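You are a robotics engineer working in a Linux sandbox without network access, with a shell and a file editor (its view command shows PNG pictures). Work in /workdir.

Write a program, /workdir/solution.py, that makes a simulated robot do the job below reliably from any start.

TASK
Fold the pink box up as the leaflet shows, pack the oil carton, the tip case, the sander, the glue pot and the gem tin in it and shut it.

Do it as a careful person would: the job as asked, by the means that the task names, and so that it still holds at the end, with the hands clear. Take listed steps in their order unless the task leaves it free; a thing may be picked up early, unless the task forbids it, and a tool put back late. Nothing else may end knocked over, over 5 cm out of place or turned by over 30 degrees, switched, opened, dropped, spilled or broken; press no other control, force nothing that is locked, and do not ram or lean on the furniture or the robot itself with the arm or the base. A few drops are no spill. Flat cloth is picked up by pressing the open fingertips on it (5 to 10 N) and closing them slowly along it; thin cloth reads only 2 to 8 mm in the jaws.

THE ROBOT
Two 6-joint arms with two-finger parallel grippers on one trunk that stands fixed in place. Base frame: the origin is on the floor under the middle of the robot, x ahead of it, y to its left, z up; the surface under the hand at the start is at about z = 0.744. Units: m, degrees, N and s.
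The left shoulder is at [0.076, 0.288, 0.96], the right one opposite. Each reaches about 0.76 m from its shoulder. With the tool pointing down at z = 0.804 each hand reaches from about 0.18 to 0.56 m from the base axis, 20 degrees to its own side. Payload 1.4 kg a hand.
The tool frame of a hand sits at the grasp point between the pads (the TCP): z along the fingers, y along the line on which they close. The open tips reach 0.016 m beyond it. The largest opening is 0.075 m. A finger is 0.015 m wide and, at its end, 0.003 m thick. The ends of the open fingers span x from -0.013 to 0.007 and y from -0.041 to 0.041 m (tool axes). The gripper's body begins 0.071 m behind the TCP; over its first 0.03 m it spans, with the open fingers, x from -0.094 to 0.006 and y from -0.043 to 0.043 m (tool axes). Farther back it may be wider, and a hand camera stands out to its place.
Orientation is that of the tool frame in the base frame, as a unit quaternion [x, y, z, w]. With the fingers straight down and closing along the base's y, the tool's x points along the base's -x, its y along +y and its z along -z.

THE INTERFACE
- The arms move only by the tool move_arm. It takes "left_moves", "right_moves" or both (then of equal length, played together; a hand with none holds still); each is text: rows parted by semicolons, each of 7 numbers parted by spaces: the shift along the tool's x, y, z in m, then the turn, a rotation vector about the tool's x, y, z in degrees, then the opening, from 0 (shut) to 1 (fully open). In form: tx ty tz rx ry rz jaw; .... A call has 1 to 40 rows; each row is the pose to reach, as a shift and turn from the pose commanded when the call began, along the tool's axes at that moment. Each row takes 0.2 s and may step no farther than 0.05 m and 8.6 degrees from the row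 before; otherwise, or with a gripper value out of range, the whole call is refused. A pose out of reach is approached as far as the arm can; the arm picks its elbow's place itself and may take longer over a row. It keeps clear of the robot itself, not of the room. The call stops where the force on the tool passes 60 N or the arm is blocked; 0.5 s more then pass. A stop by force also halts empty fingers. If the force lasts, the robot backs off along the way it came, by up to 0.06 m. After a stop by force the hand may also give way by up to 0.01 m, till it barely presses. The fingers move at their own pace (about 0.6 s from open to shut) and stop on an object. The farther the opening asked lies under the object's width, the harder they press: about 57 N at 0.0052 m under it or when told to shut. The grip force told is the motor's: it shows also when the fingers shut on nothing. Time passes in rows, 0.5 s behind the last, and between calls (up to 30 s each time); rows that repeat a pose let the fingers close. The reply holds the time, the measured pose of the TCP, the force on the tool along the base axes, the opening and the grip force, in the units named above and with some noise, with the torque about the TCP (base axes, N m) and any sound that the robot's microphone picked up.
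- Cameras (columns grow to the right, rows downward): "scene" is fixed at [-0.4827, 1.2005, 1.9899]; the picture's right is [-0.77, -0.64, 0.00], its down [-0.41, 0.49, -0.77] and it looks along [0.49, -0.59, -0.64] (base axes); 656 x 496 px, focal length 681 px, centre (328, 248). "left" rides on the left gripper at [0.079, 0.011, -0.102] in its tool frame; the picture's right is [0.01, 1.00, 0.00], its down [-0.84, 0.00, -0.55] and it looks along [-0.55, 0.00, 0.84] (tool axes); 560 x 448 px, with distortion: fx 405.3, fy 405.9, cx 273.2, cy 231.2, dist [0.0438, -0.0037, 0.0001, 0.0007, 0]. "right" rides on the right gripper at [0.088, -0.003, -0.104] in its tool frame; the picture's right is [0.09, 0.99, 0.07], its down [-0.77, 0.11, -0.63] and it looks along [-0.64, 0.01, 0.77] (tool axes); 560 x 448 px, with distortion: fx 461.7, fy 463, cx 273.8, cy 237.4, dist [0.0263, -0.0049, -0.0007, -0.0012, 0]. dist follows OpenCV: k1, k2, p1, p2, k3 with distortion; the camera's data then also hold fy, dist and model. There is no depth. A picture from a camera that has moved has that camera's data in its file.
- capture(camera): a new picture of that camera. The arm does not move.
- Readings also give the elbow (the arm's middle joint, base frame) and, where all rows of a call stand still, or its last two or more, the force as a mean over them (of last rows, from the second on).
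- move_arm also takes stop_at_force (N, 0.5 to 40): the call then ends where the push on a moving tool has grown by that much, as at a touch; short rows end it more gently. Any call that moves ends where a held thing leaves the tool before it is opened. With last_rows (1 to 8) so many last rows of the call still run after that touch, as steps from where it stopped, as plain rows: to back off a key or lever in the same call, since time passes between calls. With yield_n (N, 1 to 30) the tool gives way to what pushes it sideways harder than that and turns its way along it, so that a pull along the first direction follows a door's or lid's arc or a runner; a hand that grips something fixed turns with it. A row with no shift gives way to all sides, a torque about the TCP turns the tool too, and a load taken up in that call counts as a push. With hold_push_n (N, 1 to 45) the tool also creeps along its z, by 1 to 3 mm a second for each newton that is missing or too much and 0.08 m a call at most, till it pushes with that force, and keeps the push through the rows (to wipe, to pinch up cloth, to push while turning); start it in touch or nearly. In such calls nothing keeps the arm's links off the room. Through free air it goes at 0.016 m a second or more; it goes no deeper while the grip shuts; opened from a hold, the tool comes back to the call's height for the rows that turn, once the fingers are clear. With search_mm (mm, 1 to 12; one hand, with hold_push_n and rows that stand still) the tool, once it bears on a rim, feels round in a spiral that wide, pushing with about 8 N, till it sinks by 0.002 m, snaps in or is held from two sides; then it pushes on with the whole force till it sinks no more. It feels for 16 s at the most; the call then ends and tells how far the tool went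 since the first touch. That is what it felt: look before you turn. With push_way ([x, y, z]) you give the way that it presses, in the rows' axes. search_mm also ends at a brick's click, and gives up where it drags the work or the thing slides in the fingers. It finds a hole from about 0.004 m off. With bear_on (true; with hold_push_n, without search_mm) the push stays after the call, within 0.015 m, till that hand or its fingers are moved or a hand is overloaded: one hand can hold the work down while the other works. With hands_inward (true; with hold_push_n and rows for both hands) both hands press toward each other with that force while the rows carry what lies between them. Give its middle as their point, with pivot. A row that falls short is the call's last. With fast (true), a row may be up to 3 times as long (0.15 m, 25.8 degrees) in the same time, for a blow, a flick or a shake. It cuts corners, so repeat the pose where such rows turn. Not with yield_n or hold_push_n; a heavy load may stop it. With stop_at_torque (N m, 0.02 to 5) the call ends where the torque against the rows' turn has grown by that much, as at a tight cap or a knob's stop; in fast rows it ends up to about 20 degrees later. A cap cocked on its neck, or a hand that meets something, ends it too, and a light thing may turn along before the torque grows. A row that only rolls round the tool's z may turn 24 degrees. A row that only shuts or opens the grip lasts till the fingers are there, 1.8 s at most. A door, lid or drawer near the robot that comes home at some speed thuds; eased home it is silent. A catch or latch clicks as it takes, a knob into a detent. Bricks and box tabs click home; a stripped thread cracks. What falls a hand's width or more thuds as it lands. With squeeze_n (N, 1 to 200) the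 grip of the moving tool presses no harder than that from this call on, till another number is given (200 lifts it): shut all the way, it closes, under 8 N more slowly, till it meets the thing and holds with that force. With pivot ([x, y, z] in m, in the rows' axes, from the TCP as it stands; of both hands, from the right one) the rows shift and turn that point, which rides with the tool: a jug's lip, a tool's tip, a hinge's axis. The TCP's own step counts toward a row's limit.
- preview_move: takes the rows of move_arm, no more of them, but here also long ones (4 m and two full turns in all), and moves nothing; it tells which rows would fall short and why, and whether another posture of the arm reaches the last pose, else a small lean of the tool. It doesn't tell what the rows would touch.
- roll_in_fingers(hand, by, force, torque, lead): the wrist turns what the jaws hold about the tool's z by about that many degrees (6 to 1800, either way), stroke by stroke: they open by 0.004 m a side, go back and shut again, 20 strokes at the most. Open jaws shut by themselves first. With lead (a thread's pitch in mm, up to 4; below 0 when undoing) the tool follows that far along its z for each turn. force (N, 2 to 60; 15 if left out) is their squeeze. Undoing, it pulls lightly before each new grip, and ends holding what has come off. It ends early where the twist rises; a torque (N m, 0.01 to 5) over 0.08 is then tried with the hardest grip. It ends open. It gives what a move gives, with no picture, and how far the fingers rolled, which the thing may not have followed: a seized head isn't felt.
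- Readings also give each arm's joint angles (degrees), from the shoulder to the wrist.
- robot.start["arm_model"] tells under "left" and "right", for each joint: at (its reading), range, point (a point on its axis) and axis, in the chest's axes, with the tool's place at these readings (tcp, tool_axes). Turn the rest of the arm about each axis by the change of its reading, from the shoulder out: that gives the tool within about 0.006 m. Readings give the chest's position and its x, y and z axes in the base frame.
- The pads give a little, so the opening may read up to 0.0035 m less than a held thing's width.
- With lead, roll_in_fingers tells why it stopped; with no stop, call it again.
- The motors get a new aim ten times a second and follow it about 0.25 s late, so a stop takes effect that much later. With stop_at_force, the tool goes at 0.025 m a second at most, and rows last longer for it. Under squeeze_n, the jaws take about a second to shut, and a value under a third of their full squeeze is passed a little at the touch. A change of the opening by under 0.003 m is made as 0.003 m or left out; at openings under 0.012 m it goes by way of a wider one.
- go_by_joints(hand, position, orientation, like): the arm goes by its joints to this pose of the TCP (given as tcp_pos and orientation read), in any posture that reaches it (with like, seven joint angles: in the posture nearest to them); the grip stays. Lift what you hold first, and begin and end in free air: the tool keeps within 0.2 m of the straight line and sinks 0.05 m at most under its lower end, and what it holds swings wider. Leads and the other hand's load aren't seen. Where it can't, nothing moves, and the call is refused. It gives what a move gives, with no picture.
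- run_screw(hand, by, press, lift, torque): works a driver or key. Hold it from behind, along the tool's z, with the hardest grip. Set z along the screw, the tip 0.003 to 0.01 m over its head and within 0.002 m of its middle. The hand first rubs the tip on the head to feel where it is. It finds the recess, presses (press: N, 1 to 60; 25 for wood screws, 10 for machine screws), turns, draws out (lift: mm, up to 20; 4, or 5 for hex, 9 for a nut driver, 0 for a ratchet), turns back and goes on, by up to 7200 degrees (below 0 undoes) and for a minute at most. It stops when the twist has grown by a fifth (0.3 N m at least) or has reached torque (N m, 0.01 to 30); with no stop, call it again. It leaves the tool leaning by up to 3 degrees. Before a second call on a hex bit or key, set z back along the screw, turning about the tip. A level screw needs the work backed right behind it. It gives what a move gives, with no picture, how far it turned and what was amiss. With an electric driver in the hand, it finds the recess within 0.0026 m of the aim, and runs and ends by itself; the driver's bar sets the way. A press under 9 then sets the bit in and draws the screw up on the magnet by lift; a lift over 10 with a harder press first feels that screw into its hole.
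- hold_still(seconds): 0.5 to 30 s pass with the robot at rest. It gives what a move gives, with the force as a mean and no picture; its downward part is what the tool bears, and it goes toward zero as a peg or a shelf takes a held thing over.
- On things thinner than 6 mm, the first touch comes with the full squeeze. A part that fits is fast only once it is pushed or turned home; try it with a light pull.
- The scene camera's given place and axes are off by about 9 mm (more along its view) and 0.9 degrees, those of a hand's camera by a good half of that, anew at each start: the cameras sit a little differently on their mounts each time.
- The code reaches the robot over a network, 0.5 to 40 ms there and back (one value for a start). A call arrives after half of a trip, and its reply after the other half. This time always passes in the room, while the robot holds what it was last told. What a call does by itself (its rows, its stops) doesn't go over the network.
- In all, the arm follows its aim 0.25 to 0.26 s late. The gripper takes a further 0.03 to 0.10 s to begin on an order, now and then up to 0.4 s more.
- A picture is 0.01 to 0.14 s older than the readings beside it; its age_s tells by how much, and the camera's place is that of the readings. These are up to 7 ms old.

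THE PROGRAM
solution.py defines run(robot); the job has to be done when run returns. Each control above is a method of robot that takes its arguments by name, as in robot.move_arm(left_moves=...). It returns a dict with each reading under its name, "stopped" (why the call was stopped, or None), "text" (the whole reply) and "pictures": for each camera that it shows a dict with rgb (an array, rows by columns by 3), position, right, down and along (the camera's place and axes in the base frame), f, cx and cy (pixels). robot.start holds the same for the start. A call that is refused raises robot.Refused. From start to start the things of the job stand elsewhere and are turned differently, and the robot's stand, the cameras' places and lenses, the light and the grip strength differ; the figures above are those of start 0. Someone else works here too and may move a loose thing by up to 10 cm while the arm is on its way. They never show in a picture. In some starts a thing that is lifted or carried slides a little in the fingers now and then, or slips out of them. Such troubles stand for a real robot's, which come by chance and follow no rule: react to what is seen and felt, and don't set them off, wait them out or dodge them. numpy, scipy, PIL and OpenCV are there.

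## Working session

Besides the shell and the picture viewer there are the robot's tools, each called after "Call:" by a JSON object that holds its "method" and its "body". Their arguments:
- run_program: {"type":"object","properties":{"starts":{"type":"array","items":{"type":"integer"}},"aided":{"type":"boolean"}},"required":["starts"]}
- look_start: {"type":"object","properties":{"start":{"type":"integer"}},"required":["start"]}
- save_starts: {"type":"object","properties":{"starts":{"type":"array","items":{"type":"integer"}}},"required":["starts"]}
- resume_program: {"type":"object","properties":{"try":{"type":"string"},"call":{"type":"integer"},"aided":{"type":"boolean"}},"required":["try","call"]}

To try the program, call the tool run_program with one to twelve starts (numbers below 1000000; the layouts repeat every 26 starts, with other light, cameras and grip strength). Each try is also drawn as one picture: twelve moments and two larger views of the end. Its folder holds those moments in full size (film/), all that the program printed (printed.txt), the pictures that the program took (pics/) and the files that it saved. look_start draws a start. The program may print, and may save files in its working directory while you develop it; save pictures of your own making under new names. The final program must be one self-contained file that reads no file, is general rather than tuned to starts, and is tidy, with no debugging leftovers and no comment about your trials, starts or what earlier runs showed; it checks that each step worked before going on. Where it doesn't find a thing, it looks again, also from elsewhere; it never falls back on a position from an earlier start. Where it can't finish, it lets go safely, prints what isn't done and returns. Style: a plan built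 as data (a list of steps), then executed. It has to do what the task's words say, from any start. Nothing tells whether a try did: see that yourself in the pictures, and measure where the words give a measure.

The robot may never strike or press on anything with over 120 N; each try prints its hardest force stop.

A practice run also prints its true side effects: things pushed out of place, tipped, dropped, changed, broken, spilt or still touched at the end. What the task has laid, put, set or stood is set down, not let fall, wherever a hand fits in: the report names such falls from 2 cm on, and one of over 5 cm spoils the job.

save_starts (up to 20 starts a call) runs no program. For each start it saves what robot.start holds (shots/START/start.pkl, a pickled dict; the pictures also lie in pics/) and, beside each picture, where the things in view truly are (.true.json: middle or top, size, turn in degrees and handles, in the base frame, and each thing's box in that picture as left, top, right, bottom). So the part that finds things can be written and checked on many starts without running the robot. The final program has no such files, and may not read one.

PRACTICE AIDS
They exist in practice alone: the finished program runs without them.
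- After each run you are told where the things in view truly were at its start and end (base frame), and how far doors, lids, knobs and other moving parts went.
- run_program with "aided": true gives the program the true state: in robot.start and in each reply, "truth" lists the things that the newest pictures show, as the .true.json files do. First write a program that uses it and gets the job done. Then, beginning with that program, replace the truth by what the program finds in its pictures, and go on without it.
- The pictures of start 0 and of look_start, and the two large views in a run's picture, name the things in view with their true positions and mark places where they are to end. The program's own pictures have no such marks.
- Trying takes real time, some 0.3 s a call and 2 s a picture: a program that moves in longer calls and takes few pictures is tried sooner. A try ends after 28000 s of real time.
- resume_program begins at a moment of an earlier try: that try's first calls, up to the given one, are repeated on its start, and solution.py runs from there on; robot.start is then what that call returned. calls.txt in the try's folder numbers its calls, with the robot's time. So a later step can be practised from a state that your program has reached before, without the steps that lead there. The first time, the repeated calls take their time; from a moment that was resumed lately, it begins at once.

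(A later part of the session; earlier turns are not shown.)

View /workdir/tmp/a.png

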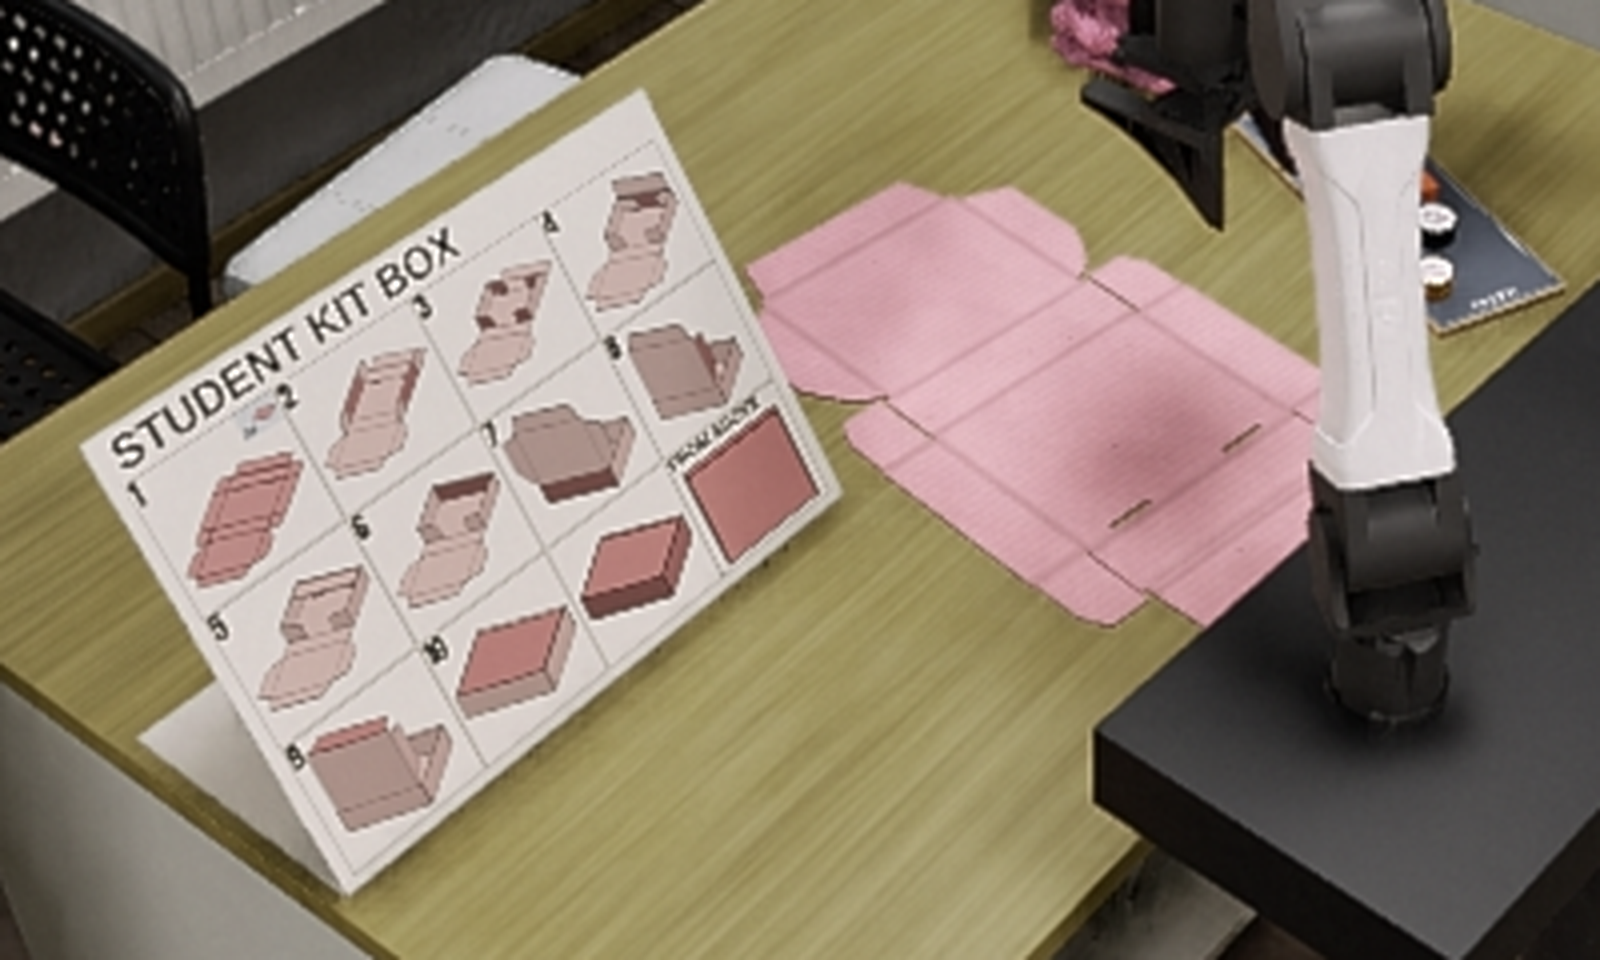

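View /workdir/tmp/scenes0.png

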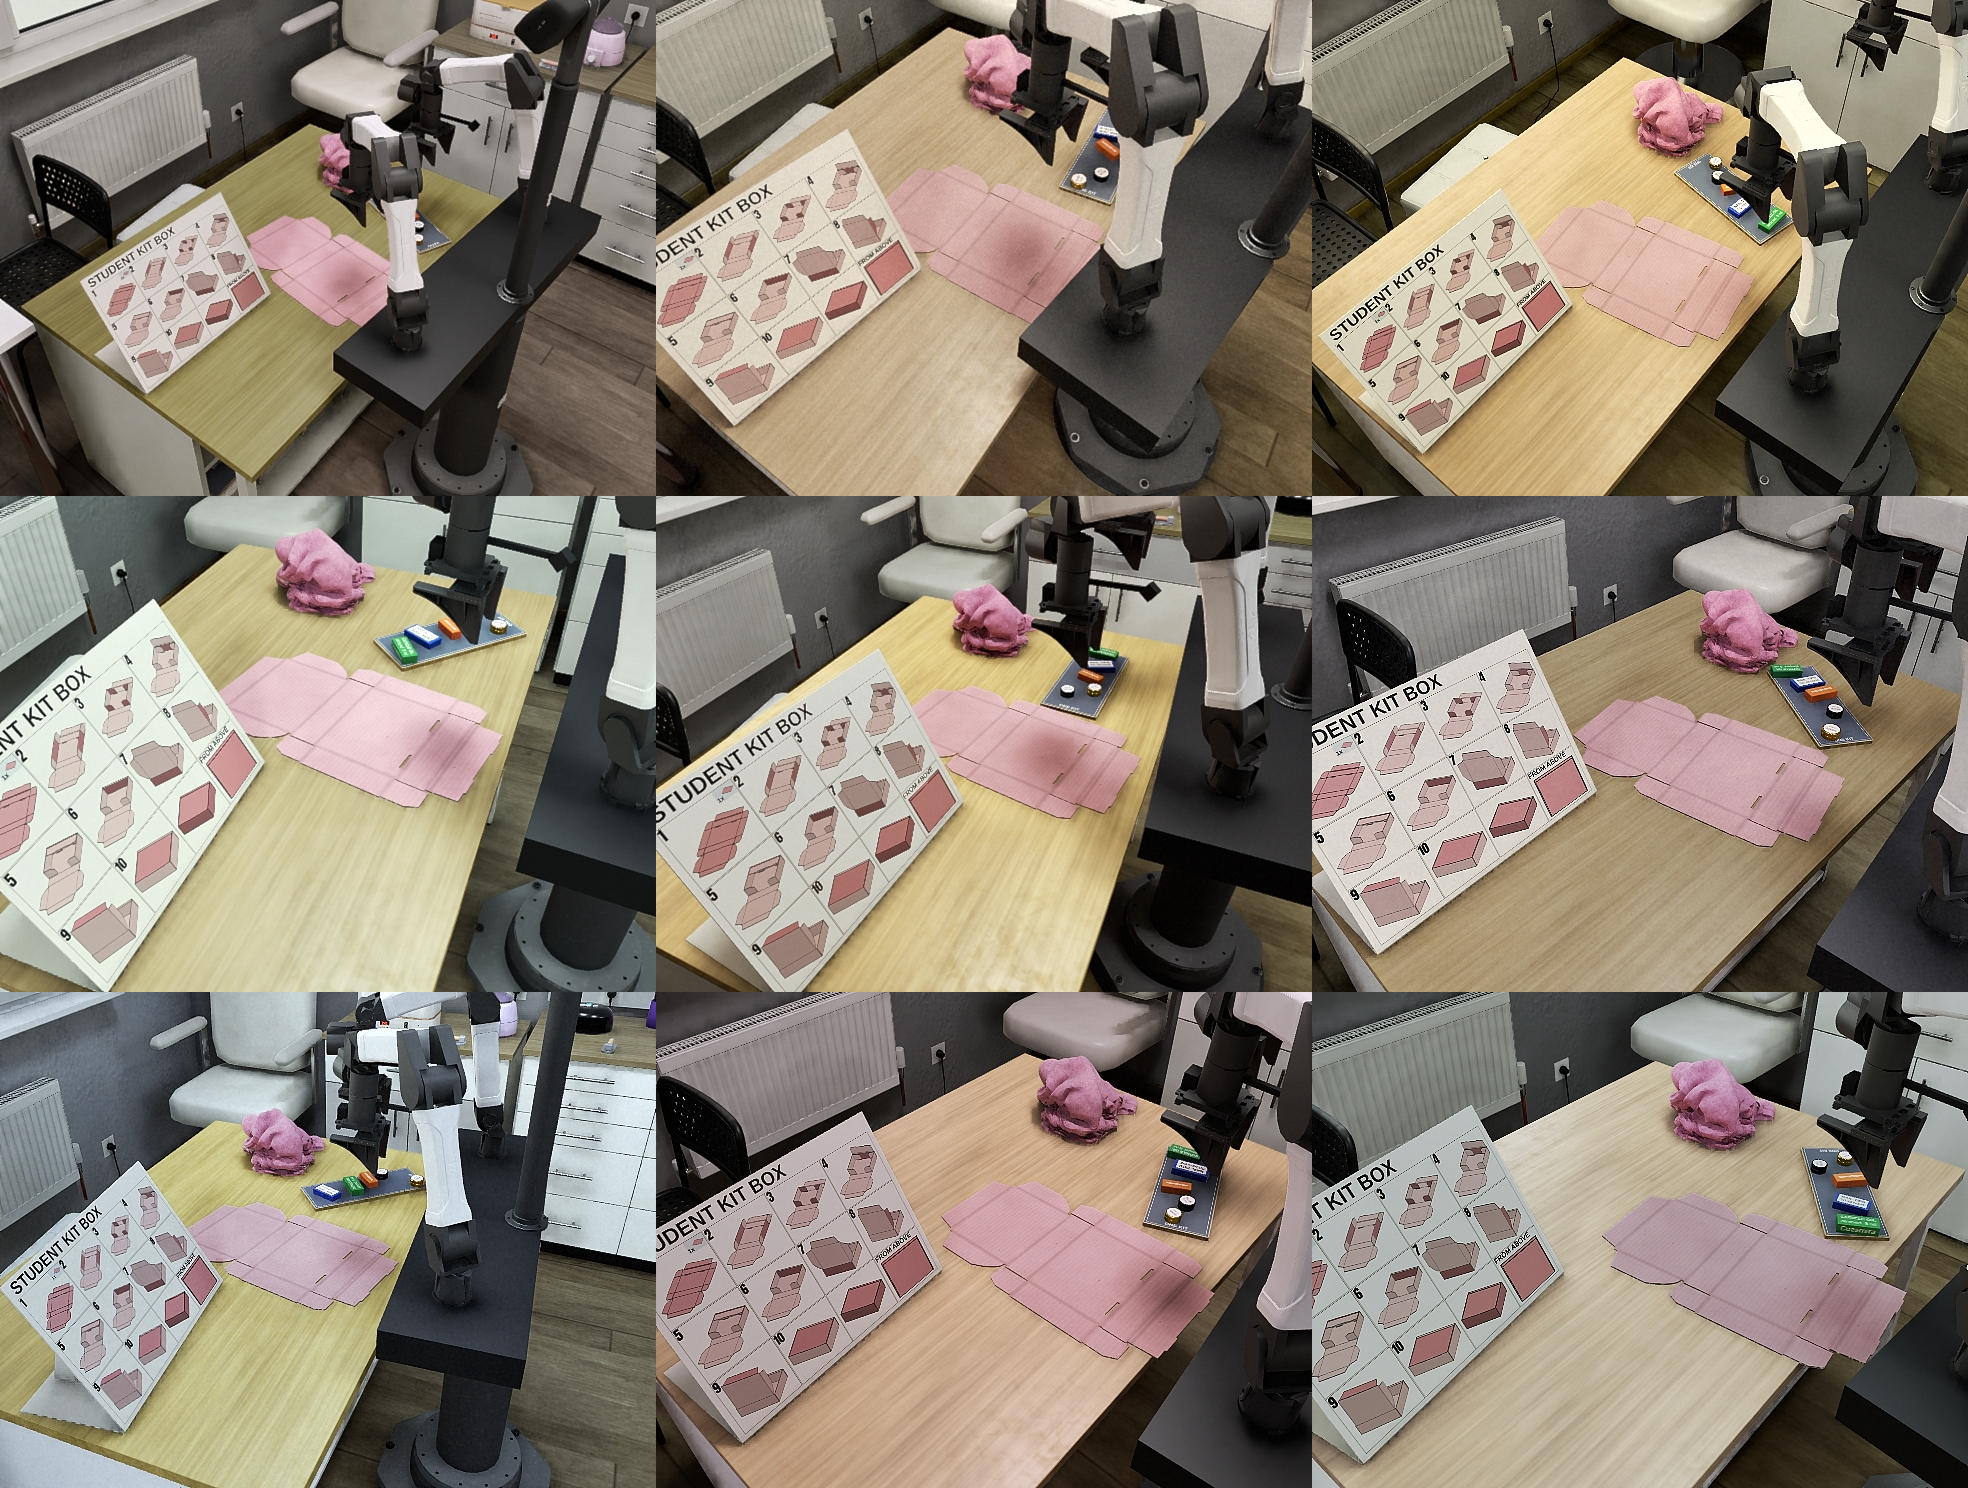

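```bash
cd /workdir; python3 -c "
import pickle,cv2,numpy as np
from PIL import Image
d=pickle.load(open('shots/3/start.pkl','rb'))
im=d['pictures']['scene']['rgb']
Image.fromarray(im).crop((0,90,280,496)).resize((1120,1624),Image.LANCZOS).save('tmp/a.png')
W=Image.new('RGB',(656*3,496*2))
for i,s in enumerate([13,14,17,20,22,24]):
    d=pickle.load(open(f'shots/{s}/start.pkl','rb'))
    W.paste(Image.fromarray(d['pictures']['scene']['rgb']),(656*(i%3),496*(i//3)))
W.save('tmp/b.png')
"
```

```text
(no output)
```

View /workdir/tmp/b.png

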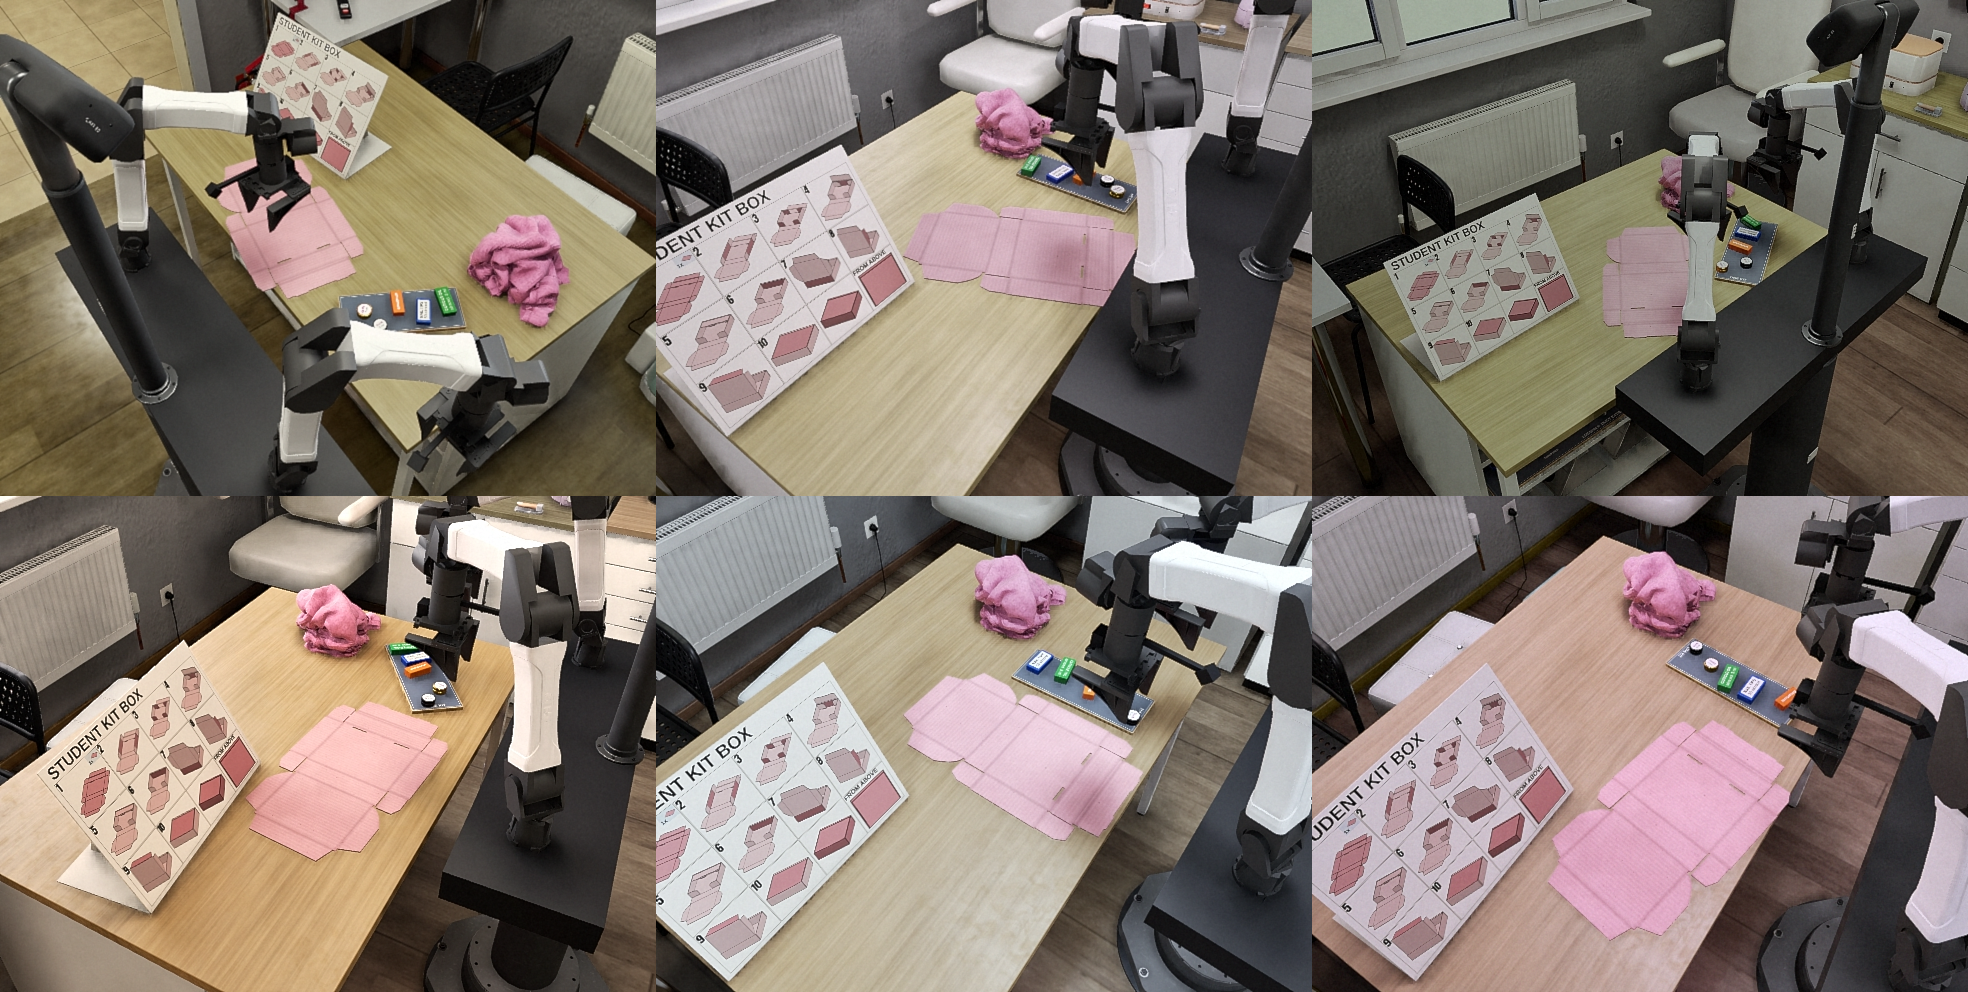

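```bash
cd /workdir; mkdir -p dev; cat > dev/lib0.py <<'E'
import numpy as np, cv2, json, pickle, time
from scipy.spatial.transform import Rotation as Rot, Slerp
from PIL import Image
np.set_printoptions(precision=4, suppress=True, linewidth=200)
DOWN = np.array([[-1.,0,0],[0,1,0],[0,0,-1]])
def rot(axis, deg):
    a = {'x':[1,0,0],'y':[0,1,0],'z':[0,0,1]}.get(axis) if isinstance(axis,str) else axis
    a = np.asarray(a,float)
    return Rot.from_rotvec(a/np.linalg.norm(a)*np.radians(deg)).as_matrix()
class Bot:
    def __init__(s, robot):
        s.r = robot; s.last = robot.start
        s.cmd = {h:[np.array(s.last[h+'_tcp_pos']), Rot.from_quat(s.last[h+'_orientation']).as_matrix(), min(1,s.last[h+'_gripper_width']/0.075)] for h in ('left','right')}
    def pose(s,h):
        return np.array(s.last[h+'_tcp_pos']), Rot.from_quat(s.last[h+'_orientation']).as_matrix()
    def move(s, step=0.04, ang=8, nmin=1, **kw):
        tg = {h:kw.pop(h) for h in ('left','right') if h in kw}
        n = nmin
        for h,(p,R,j) in tg.items():
            p0,R0,j0 = s.cmd[h]
            n = max(n, int(np.ceil(np.linalg.norm(np.array(p)-p0)/step)), int(np.ceil(np.degrees(Rot.from_matrix(R0.T@R).magnitude())/ang)))
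        paths = {}
        for h,(p,R,j) in tg.items():
            p0,R0,j0 = s.cmd[h]; rv = Rot.from_matrix(R0.T@R).as_rotvec()
            paths[h] = [(p0+(np.array(p)-p0)*k/n, R0@Rot.from_rotvec(rv*k/n).as_matrix(), j) for k in range(1,n+1)]
        return s.play(paths, **kw)
    def play(s, paths, **kw):
        n = len(next(iter(paths.values())))
        for i in range(0,n,40):
            a = {}
            for h,P in paths.items():
                p0,R0,_ = s.cmd[h]
                a[h+'_moves'] = '; '.join(' '.join('%.5f'%v for v in [*(R0.T@(p-p0)), *np.degrees(Rot.from_matrix(R0.T@R).as_rotvec()), j]) for p,R,j in P[i:i+40])
            s.last = s.r.move_arm(**a, **kw)
            for h,P in paths.items(): s.cmd[h] = list(P[i:i+40][-1])
            if s.last['stopped']:
                print('STOPPED', s.last['stopped'])
                for h in paths: s.cmd[h][:2] = s.pose(h)
                break
        return s.last
E
cat > dev/e1.py <<'E'
def run(robot):
    b = Bot(robot)
    print([a for a in dir(robot) if not a.startswith('_')])
    t=time.time()
    r = b.move(left=([0.40,0.40,1.02], rot('z',35)@rot('y',-35)@DOWN, 1), right=([0.35,-0.3,1.0], DOWN,1))
    print(time.time()-t); print(r['text']); print(r.keys(), r['pictures'].keys())
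    t=time.time()
    r = robot.capture(camera='left'); print(time.time()-t); print(r['text']); print(r.keys())
    r = robot.capture(camera='scene'); print(r['truth'])
    r = b.move(left=([0.47,0.44,0.95], rot('z',35)@rot('y',-30)@DOWN, 1))
    r = robot.capture(camera='left')
    r = b.move(left=([0.40,0.14,1.05], rot('y',25)@DOWN, 1))
    print(r['text'])
    r = robot.capture(camera='left'); print(r['truth'])
    r = b.move(left=([0.52,0.13,0.98], rot('y',10)@DOWN, 1))
    print(r['text'])
    r = robot.capture(camera='left'); print(r['truth'])
    r = b.move(left=([0.35,0.14,0.9], DOWN, 1), right=([0.35,-0.1,0.86], rot('z',90)@rot('y',-55)@DOWN,1))
    print(r['text'])
    r = robot.capture(camera='right')
    r = b.move(left=([0.35,0.14,0.9], rot('z',-90)@DOWN, 1))
    r = robot.capture(camera='right')
    r = b.move(left=([0.35,0.14,0.9], rot('z',-90)@DOWN, 0))
    r = robot.capture(camera='right')
    r = b.move(left=([0.35,0.14,0.9], rot('z',60)@DOWN, 0))
    r = robot.capture(camera='right')
    print(robot.preview_move(left_moves='-0.5 0 0 0 0 0 0')['text'])
E
cat dev/lib0.py dev/e1.py > solution.py
```

```text
(no output)
```

Call:
{"method": "run_program", "body": {"starts": [0], "aided": true}}

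```text
start 0: the program ran to its end; ended at 18 s after 18 calls; force stops 0; side effects: none; picture: runs/004_start0/film.png
truly, at the start (base frame, m): pink box middle [0.391, 0.14, 0.746], turned -95.0 degrees; oil carton middle [0.503, -0.237, 0.761], turned 67.0 degrees; pink box inside top [0.393, 0.14, 0.747], turned -95.0 degrees; tip case middle [0.432, -0.192, 0.761], turned -121.0 degrees; sander middle [0.386, -0.177, 0.762], turned -115.0 degrees; glue pot middle [0.342, -0.166, 0.762], turned -162.0 degrees; gem tin middle [0.307, -0.115, 0.762], turned 36.0 degrees; pink box right front ear middle [0.278, 0.03, 0.746], turned to -0.0 degrees (shut 90.0, open 0.0); pink box front wall middle [0.291, 0.15, 0.746], turned to -0.0 degrees (shut 90.0, open 0.0); pink box right side middle [0.38, 0.02, 0.746], turned to 0.0 degrees (shut 90.0, open 0.0); kit goods board middle [0.39, -0.184, 0.748], turned -111.0 degrees; pink box wall top middle [0.264, 0.153, 0.746], turned to -0.0 degrees (shut 90.0, open 0.0); pink box inner wall middle [0.237, 0.155, 0.746], turned to 0.0 degrees (shut 90.0, open 0.0); pink box right back ear middle [0.48, 0.011, 0.746], turned to 0.0 degrees (shut 90.0, open 0.0); pink box back wall middle [0.492, 0.131, 0.746], turned to -0.0 degrees (shut 90.0, open 0.0); pink box left front ear middle [0.301, 0.27, 0.746], turned to -0.0 degrees (shut 90.0, open 0.0)
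truly, at the end (base frame, m): pink box middle [0.391, 0.14, 0.746], turned -95.0 degrees; pink box inside top [0.393, 0.14, 0.747], turned -95.0 degrees; gem tin middle [0.307, -0.115, 0.762], turned 36.0 degrees; pink box left side middle [0.403, 0.26, 0.746], turned to 0.0 degrees (shut 90.0, open 0.0); pink box left front ear middle [0.301, 0.27, 0.746], turned to -0.0 degrees (shut 90.0, open 0.0); kit goods board middle [0.39, -0.184, 0.748], turned -111.0 degrees; pink box right side middle [0.38, 0.02, 0.746], turned to 0.0 degrees (shut 90.0, open 0.0); pink box left back ear middle [0.503, 0.251, 0.746], turned to 0.0 degrees (shut 90.0, open 0.0); pink box right front ear middle [0.278, 0.03, 0.746], turned to -0.0 degrees (shut 90.0, open 0.0); pink box front wall middle [0.291, 0.15, 0.746], turned to -0.0 degrees (shut 90.0, open 0.0); pink box right back ear middle [0.48, 0.011, 0.746], turned to 0.0 degrees (shut 90.0, open 0.0); pink box wall top middle [0.264, 0.153, 0.746], turned to -0.0 degrees (shut 90.0, open 0.0); pink box inner wall middle [0.237, 0.155, 0.746], turned to 0.0 degrees (shut 90.0, open 0.0); pink box back wall middle [0.492, 0.131, 0.746], turned to -0.0 degrees (shut 90.0, open 0.0); pink box left lid wing middle [0.6, 0.231, 0.746], turned to 0.0 degrees (shut 90.0, open 0.0); pink box right lid wing middle [0.579, 0.011, 0.746], turned to 0.0 degrees (shut 90.0, open 0.0)
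truly, parts that move: pink box right front ear turns from 90 (shut) to 0 (open) degrees: -0 at the start, -0 to -0 on the way, -0 at the end; pink box front wall turns from 90 (shut) to 0 (open) degrees: -0 at the start, -0 to -0 on the way, -0 at the end; pink box right side turns from 90 (shut) to 0 (open) degrees: 0 at the start, 0 to 0 on the way, 0 at the end; pink box wall top turns from 90 (shut) to 0 (open) degrees: -0 at the start, -0 to -0 on the way, -0 at the end; pink box inner wall turns from 90 (shut) to 0 (open) degrees: 0 at the start, 0 to 0 on the way, 0 at the end; pink box right back ear turns from 90 (shut) to 0 (open) degrees: 0 at the start, 0 to 0 on the way, 0 at the end; pink box back wall turns from 90 (shut) to 0 (open) degrees: -0 at the start, -0 to -0 on the way, -0 at the end; pink box left front ear turns from 90 (shut) to 0 (open) degrees: -0 at the start, -0 to -0 on the way, -0 at the end
]}, {'name': 'pink box left lid wing', 'centre': [0.6, 0.231, 0.746], 'handles': [[0.613, 0.244, 0.746]], 'moves': 'turns', 'axis': [1.0, -0.1, 0.0], 'pivot': [0.596, 0.213, 0.746], 'now': 0.0, 'shut_open': [90.0, 0.0]}, {'name': 'pink box left side', 'centre': [0.403, 0.26, 0.746], 'moves': 'turns', 'axis': [1.0, -0.1, 0.0], 'pivot': [0.401, 0.236, 0.746], 'now': 0.0, 'shut_open': [90.0, 0.0]}, {'name': 'leaflet', 'centre': [0.569, 0.525, 0.877], 'size': [0.42, 0.193, 0.265], 'yaw': -87.0, 'tilt': 0, 'foot_top_z': [0.744, 1.01]}, {'name': 'kit goods board', 'centre': [0.39, -0.184, 0.748], 'size': [0.112, 0.289, 0.009], 'yaw': -111.0, 'tilt': 0, 'foot_top_z': [0.744, 0.753]}, {'name': 'pink box back wall', 'centre': [0.492, 0.131, 0.746], 'moves': 'turns', 'axis': [-0.1, -1.0, 0.0], 'pivot': [0.468, 0.133, 0.746], 'now': -0.0, 'shut_open': [90.0,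 0.0]}, {'name': 'pink box lid', 'centre': [0.587, 0.122, 0.746], 'moves': 'turns', 'axis': [-0.1, -1.0, 0.0], 'pivot': [0.515, 0.128, 0.746], 'now': 0.0, 'shut_open': [90.0, 0.0]}, {'name': 'pink box left front ear', 'centre': [0.301, 0.27, 0.746], 'handles': [[0.277, 0.263, 0.746]], 'moves': 'turns', 'axis': [0.1, 1.0, 0.0], 'pivot': [0.33, 0.268, 0.746], 'now': -0.0, 'shut_open': [90.0, 0.0]}, {'name': 'pink box lid flap', 'centre': [0.677, 0.113, 0.746], 'handles': [[0.69, 0.112, 0.746]], 'moves': 'turns', 'axis': [-0.1, -1.0, 0.0], 'pivot': [0.658, 0.115, 0.746], 'now': 0.0, 'shut_open': [90.0, 0.0]}]
t: 9.6
left_tcp_pos: [0.3734, 0.2922, 0.8536]
left_orientation: [-0.148, 0.972, 0.063, 0.173]
left_contact_force: [3.8, -0.3, -0.8]
left_ft_torque: [-0.01, 0.1, -0.01]
left_gripper_width: 0.075
left_grip_force: 0.0
left_joint angles: [4.8, 8.7, 0.0, 125.1, 28.3, 101.6, 20.3]
left_elbow: [0.1199, 0.2949, 1.221]
right_tcp_pos: [0.3486, -0.0993, 0.8614]
right_orientation: [-0.626, 0.63, 0.326, 0.324]
right_contact_force: [-3.7, -1.1, 2.0]
right_ft_torque: [-0.1, 0.08, -0.07]
right_gripper_width: 0.075
right_grip_force: 0.0
right_joint angles: [17.3, 12.2, 0.0, 129.9, 15.1, 38.8, -61.2]
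right_elbow: [0.1321, -0.277, 1.2181]
left joints allow a turn about the tool's z of: [150.0, -100.0]
right joints allow a turn about the tool's z of: [190.0, -50.0]
chest position: [0.0, 0.0, 0.96]
chest axes: [[1.0, 0.0, 0.0], [0.0, 1.0, 0.0], [0.0, 0.0, 1.0]]
left hand would fall short: row 1 (row 1: the arm can't take that pose from this posture; short by 0.104 m and 0.0 degrees; no clear posture reaches the last pose from here)
```

```bash
cd /workdir; ls -R runs/004_start0 | tr '\n' ' '; cut -c1-330 runs/004_start0/printed.txt | grep -v -E "^(left|right)_(grip|ft|elbow|contact|orient)|chest" | head -70; cut -c1-150 runs/004_start0/calls.txt
```

```text
runs/004_start0: calls.txt film film.png pics printed.txt solution.py  runs/004_start0/film: 00_0s.png 01_0s.png 02_2s.png 03_2s.png 04_2s.png 05_10s.png 06_10s.png 07_18s.png 08_18s.png 09_18s.png 10_18s.png 11_18s.png  runs/004_start0/pics: 000_left.json 000_left.png 000_right.json 000_right.png 000_scene.json 000_scene.png 002_left.json 002_left.png 003_scene.json 003_scene.png 005_left.json 005_left.png 007_left.json 007_left.png 009_left.json 009_left.png 012_right.json 012_right.png 014_right.json 014_right.png 016_right.json 016_right.png 019_right.json 019_right.png ['Refused', 'start']
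1.4106476306915283
t: 2.4
left_tcp_pos: [0.402, 0.3993, 1.0156]
left_joint angles: [-12.6, -2.2, 0.0, 102.4, 47.3, 102.6, 18.6]
right_tcp_pos: [0.3503, -0.2992, 0.9988]
right_joint angles: [0.0, 13.8, 0.0, 84.8, 81.4, 89.8, 0.2]
left joints allow a turn about the tool's z of: [140.0, -100.0]
right joints allow a turn about the tool's z of: [120.0, -120.0]
dict_keys(['stopped', 'text', 't', 'left_tcp_pos', 'left_orientation', 'left_contact_force', 'left_ft_torque', 'left_gripper_width', 'left_grip_force', 'left_joint angles', 'left_elbow', 'right_tcp_pos', 'right_orientation', 'right_contact_force', 'right_ft_torque', 'right_gripper_width', 'right_grip_force', 'right_joint angles'
0.6502120494842529
taken
dict_keys(['stopped', 'text', 'taken', 'truth', 'pictures'])
[{'name': 'pink box', 'centre': [0.391, 0.14, 0.746], 'size': [0.193, 0.153, 0.003], 'yaw': -95.0, 'tilt': 0, 'foot_top_z': [0.744, 0.747]}, {'name': 'oil carton', 'centre': [0.503, -0.237, 0.761], 'size': [0.074, 0.032, 0.017], 'yaw': 67.0, 'tilt': 0, 'foot_top_z': [0.753, 0.77]}, {'name': 'pink box inside', 'top': [0.393, 0.14
t: 5.2
left_tcp_pos: [0.4395, 0.2958, 0.999]
left_joint angles: [0.9, 32.8, 0.0, 57.2, 86.9, 95.5, 18.9]
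left hand out of reach, approached as far as the arm can: row 5 (row 5: joint 4 at its end (1 is at the shoulder); short by 0.025 m and 5.0 degrees)
right_tcp_pos: [0.3513, -0.2995, 0.9996]
right_joint angles: [0.0, 13.8, 0.0, 84.6, 81.4, 89.8, 0.2]
left joints allow a turn about the tool's z of: [140.0, -100.0]
[{'name': 'pink box', 'centre': [0.391, 0.14, 0.746], 'size': [0.193, 0.153, 0.003], 'yaw': -95.0, 'tilt': 0, 'foot_top_z': [0.744, 0.747]}, {'name': 'oil carton', 'centre': [0.503, -0.237, 0.761], 'size': [0.074, 0.032, 0.017], 'yaw': 67.0, 'tilt': 0, 'foot_top_z': [0.753, 0.77]}, {'name': 'pink box inside', 'top': [0.393, 0.14
t: 6.4
left_tcp_pos: [0.5135, 0.3112, 0.9923]
left_joint angles: [-0.4, 45.3, 0.0, 37.3, 85.0, 97.1, 16.8]
left hand out of reach, approached as far as the arm can: row 3 (row 3: joint 4 at its end (1 is at the shoulder); short by 0.037 m and 3.0 degrees)
right_tcp_pos: [0.3513, -0.2995, 0.9996]
right_joint angles: [0.0, 13.8, 0.0, 84.6, 81.4, 89.8, 0.2]
left joints allow a turn about the tool's z of: [140.0, -100.0]
[{'name': 'pink box', 'centre': [0.391, 0.14, 0.746], 'size': [0.193, 0.153, 0.003], 'yaw': -95.0, 'tilt': 0, 'foot_top_z': [0.744, 0.747]}, {'name': 'oil carton', 'centre': [0.503, -0.237, 0.761], 'size': [0.074, 0.032, 0.017], 'yaw': 67.0, 'tilt': 0, 'foot_top_z': [0.753, 0.77]}, {'name': 'pink box inside', 'top': [0.393, 0.14
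t: 9.6
left_tcp_pos: [0.3734, 0.2922, 0.8536]
left_joint angles: [4.8, 8.7, 0.0, 125.1, 28.3, 101.6, 20.3]
right_tcp_pos: [0.3486, -0.0993, 0.8614]
right_joint angles: [17.3, 12.2, 0.0, 129.9, 15.1, 38.8, -61.2]
left joints allow a turn about the tool's z of: [150.0, -100.0]
right joints allow a turn about the tool's z of: [190.0, -50.0]
left hand would fall short: row 1 (row 1: the arm can't take that pose from this posture; short by 0.104 m and 0.0 degrees; no clear posture reaches the last pose from here)
1 2.4 s move_arm
2 2.4 s capture
3 2.5 s capture
4 3.6 s move_arm
5 3.6 s capture
6 5.2 s move_arm
7 5.2 s capture
8 6.4 s move_arm
9 6.4 s capture
10 9.6 s move_arm
11 9.6 s capture
12 12.6 s move_arm
13 12.6 s capture
14 13.9 s move_arm
15 14.0 s capture
16 18.3 s move_arm
17 18.4 s capture
18 18.4 s preview_move
```

```bash
cd /workdir; cat > dev/mont.py <<'E'
import sys
from PIL import Image, ImageDraw
# usage: mont.py out cols scale files...
out,cols,sc=sys.argv[1],int(sys.argv[2]),float(sys.argv[3]); fs=sys.argv[4:]
ims=[]
for f in fs:
    crop=None
    if '@' in f: f,c=f.split('@'); crop=tuple(map(int,c.split(',')))
    im=Image.open(f).convert('RGB')
    if crop: im=im.crop(crop)
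    im=im.resize((int(im.width*sc),int(im.height*sc)),Image.LANCZOS)
    d=ImageDraw.Draw(im); lab=f.split('/')[-1][:-4]; d.rectangle((0,0,6*len(lab)+4,12),fill='black'); d.text((2,0),lab,fill='yellow')
    ims.append(im)
w=max(i.width for i in ims);h=max(i.height for i in ims);rows=-(-len(ims)//cols)
W=Image.new('RGB',(w*cols,h*rows))
for k,i in enumerate(ims): W.paste(i,(w*(k%cols),h*(k//cols)))
W.save(out)
E
P=runs/004_start0/pics; python3 dev/mont.py tmp/a.png 2 1.7 $P/002_left.png $P/005_left.png;  python3 dev/mont.py tmp/b.png 3 1 $P/007_left.png $P/009_left.png $P/01*right.png
```

```text
(no output)
```

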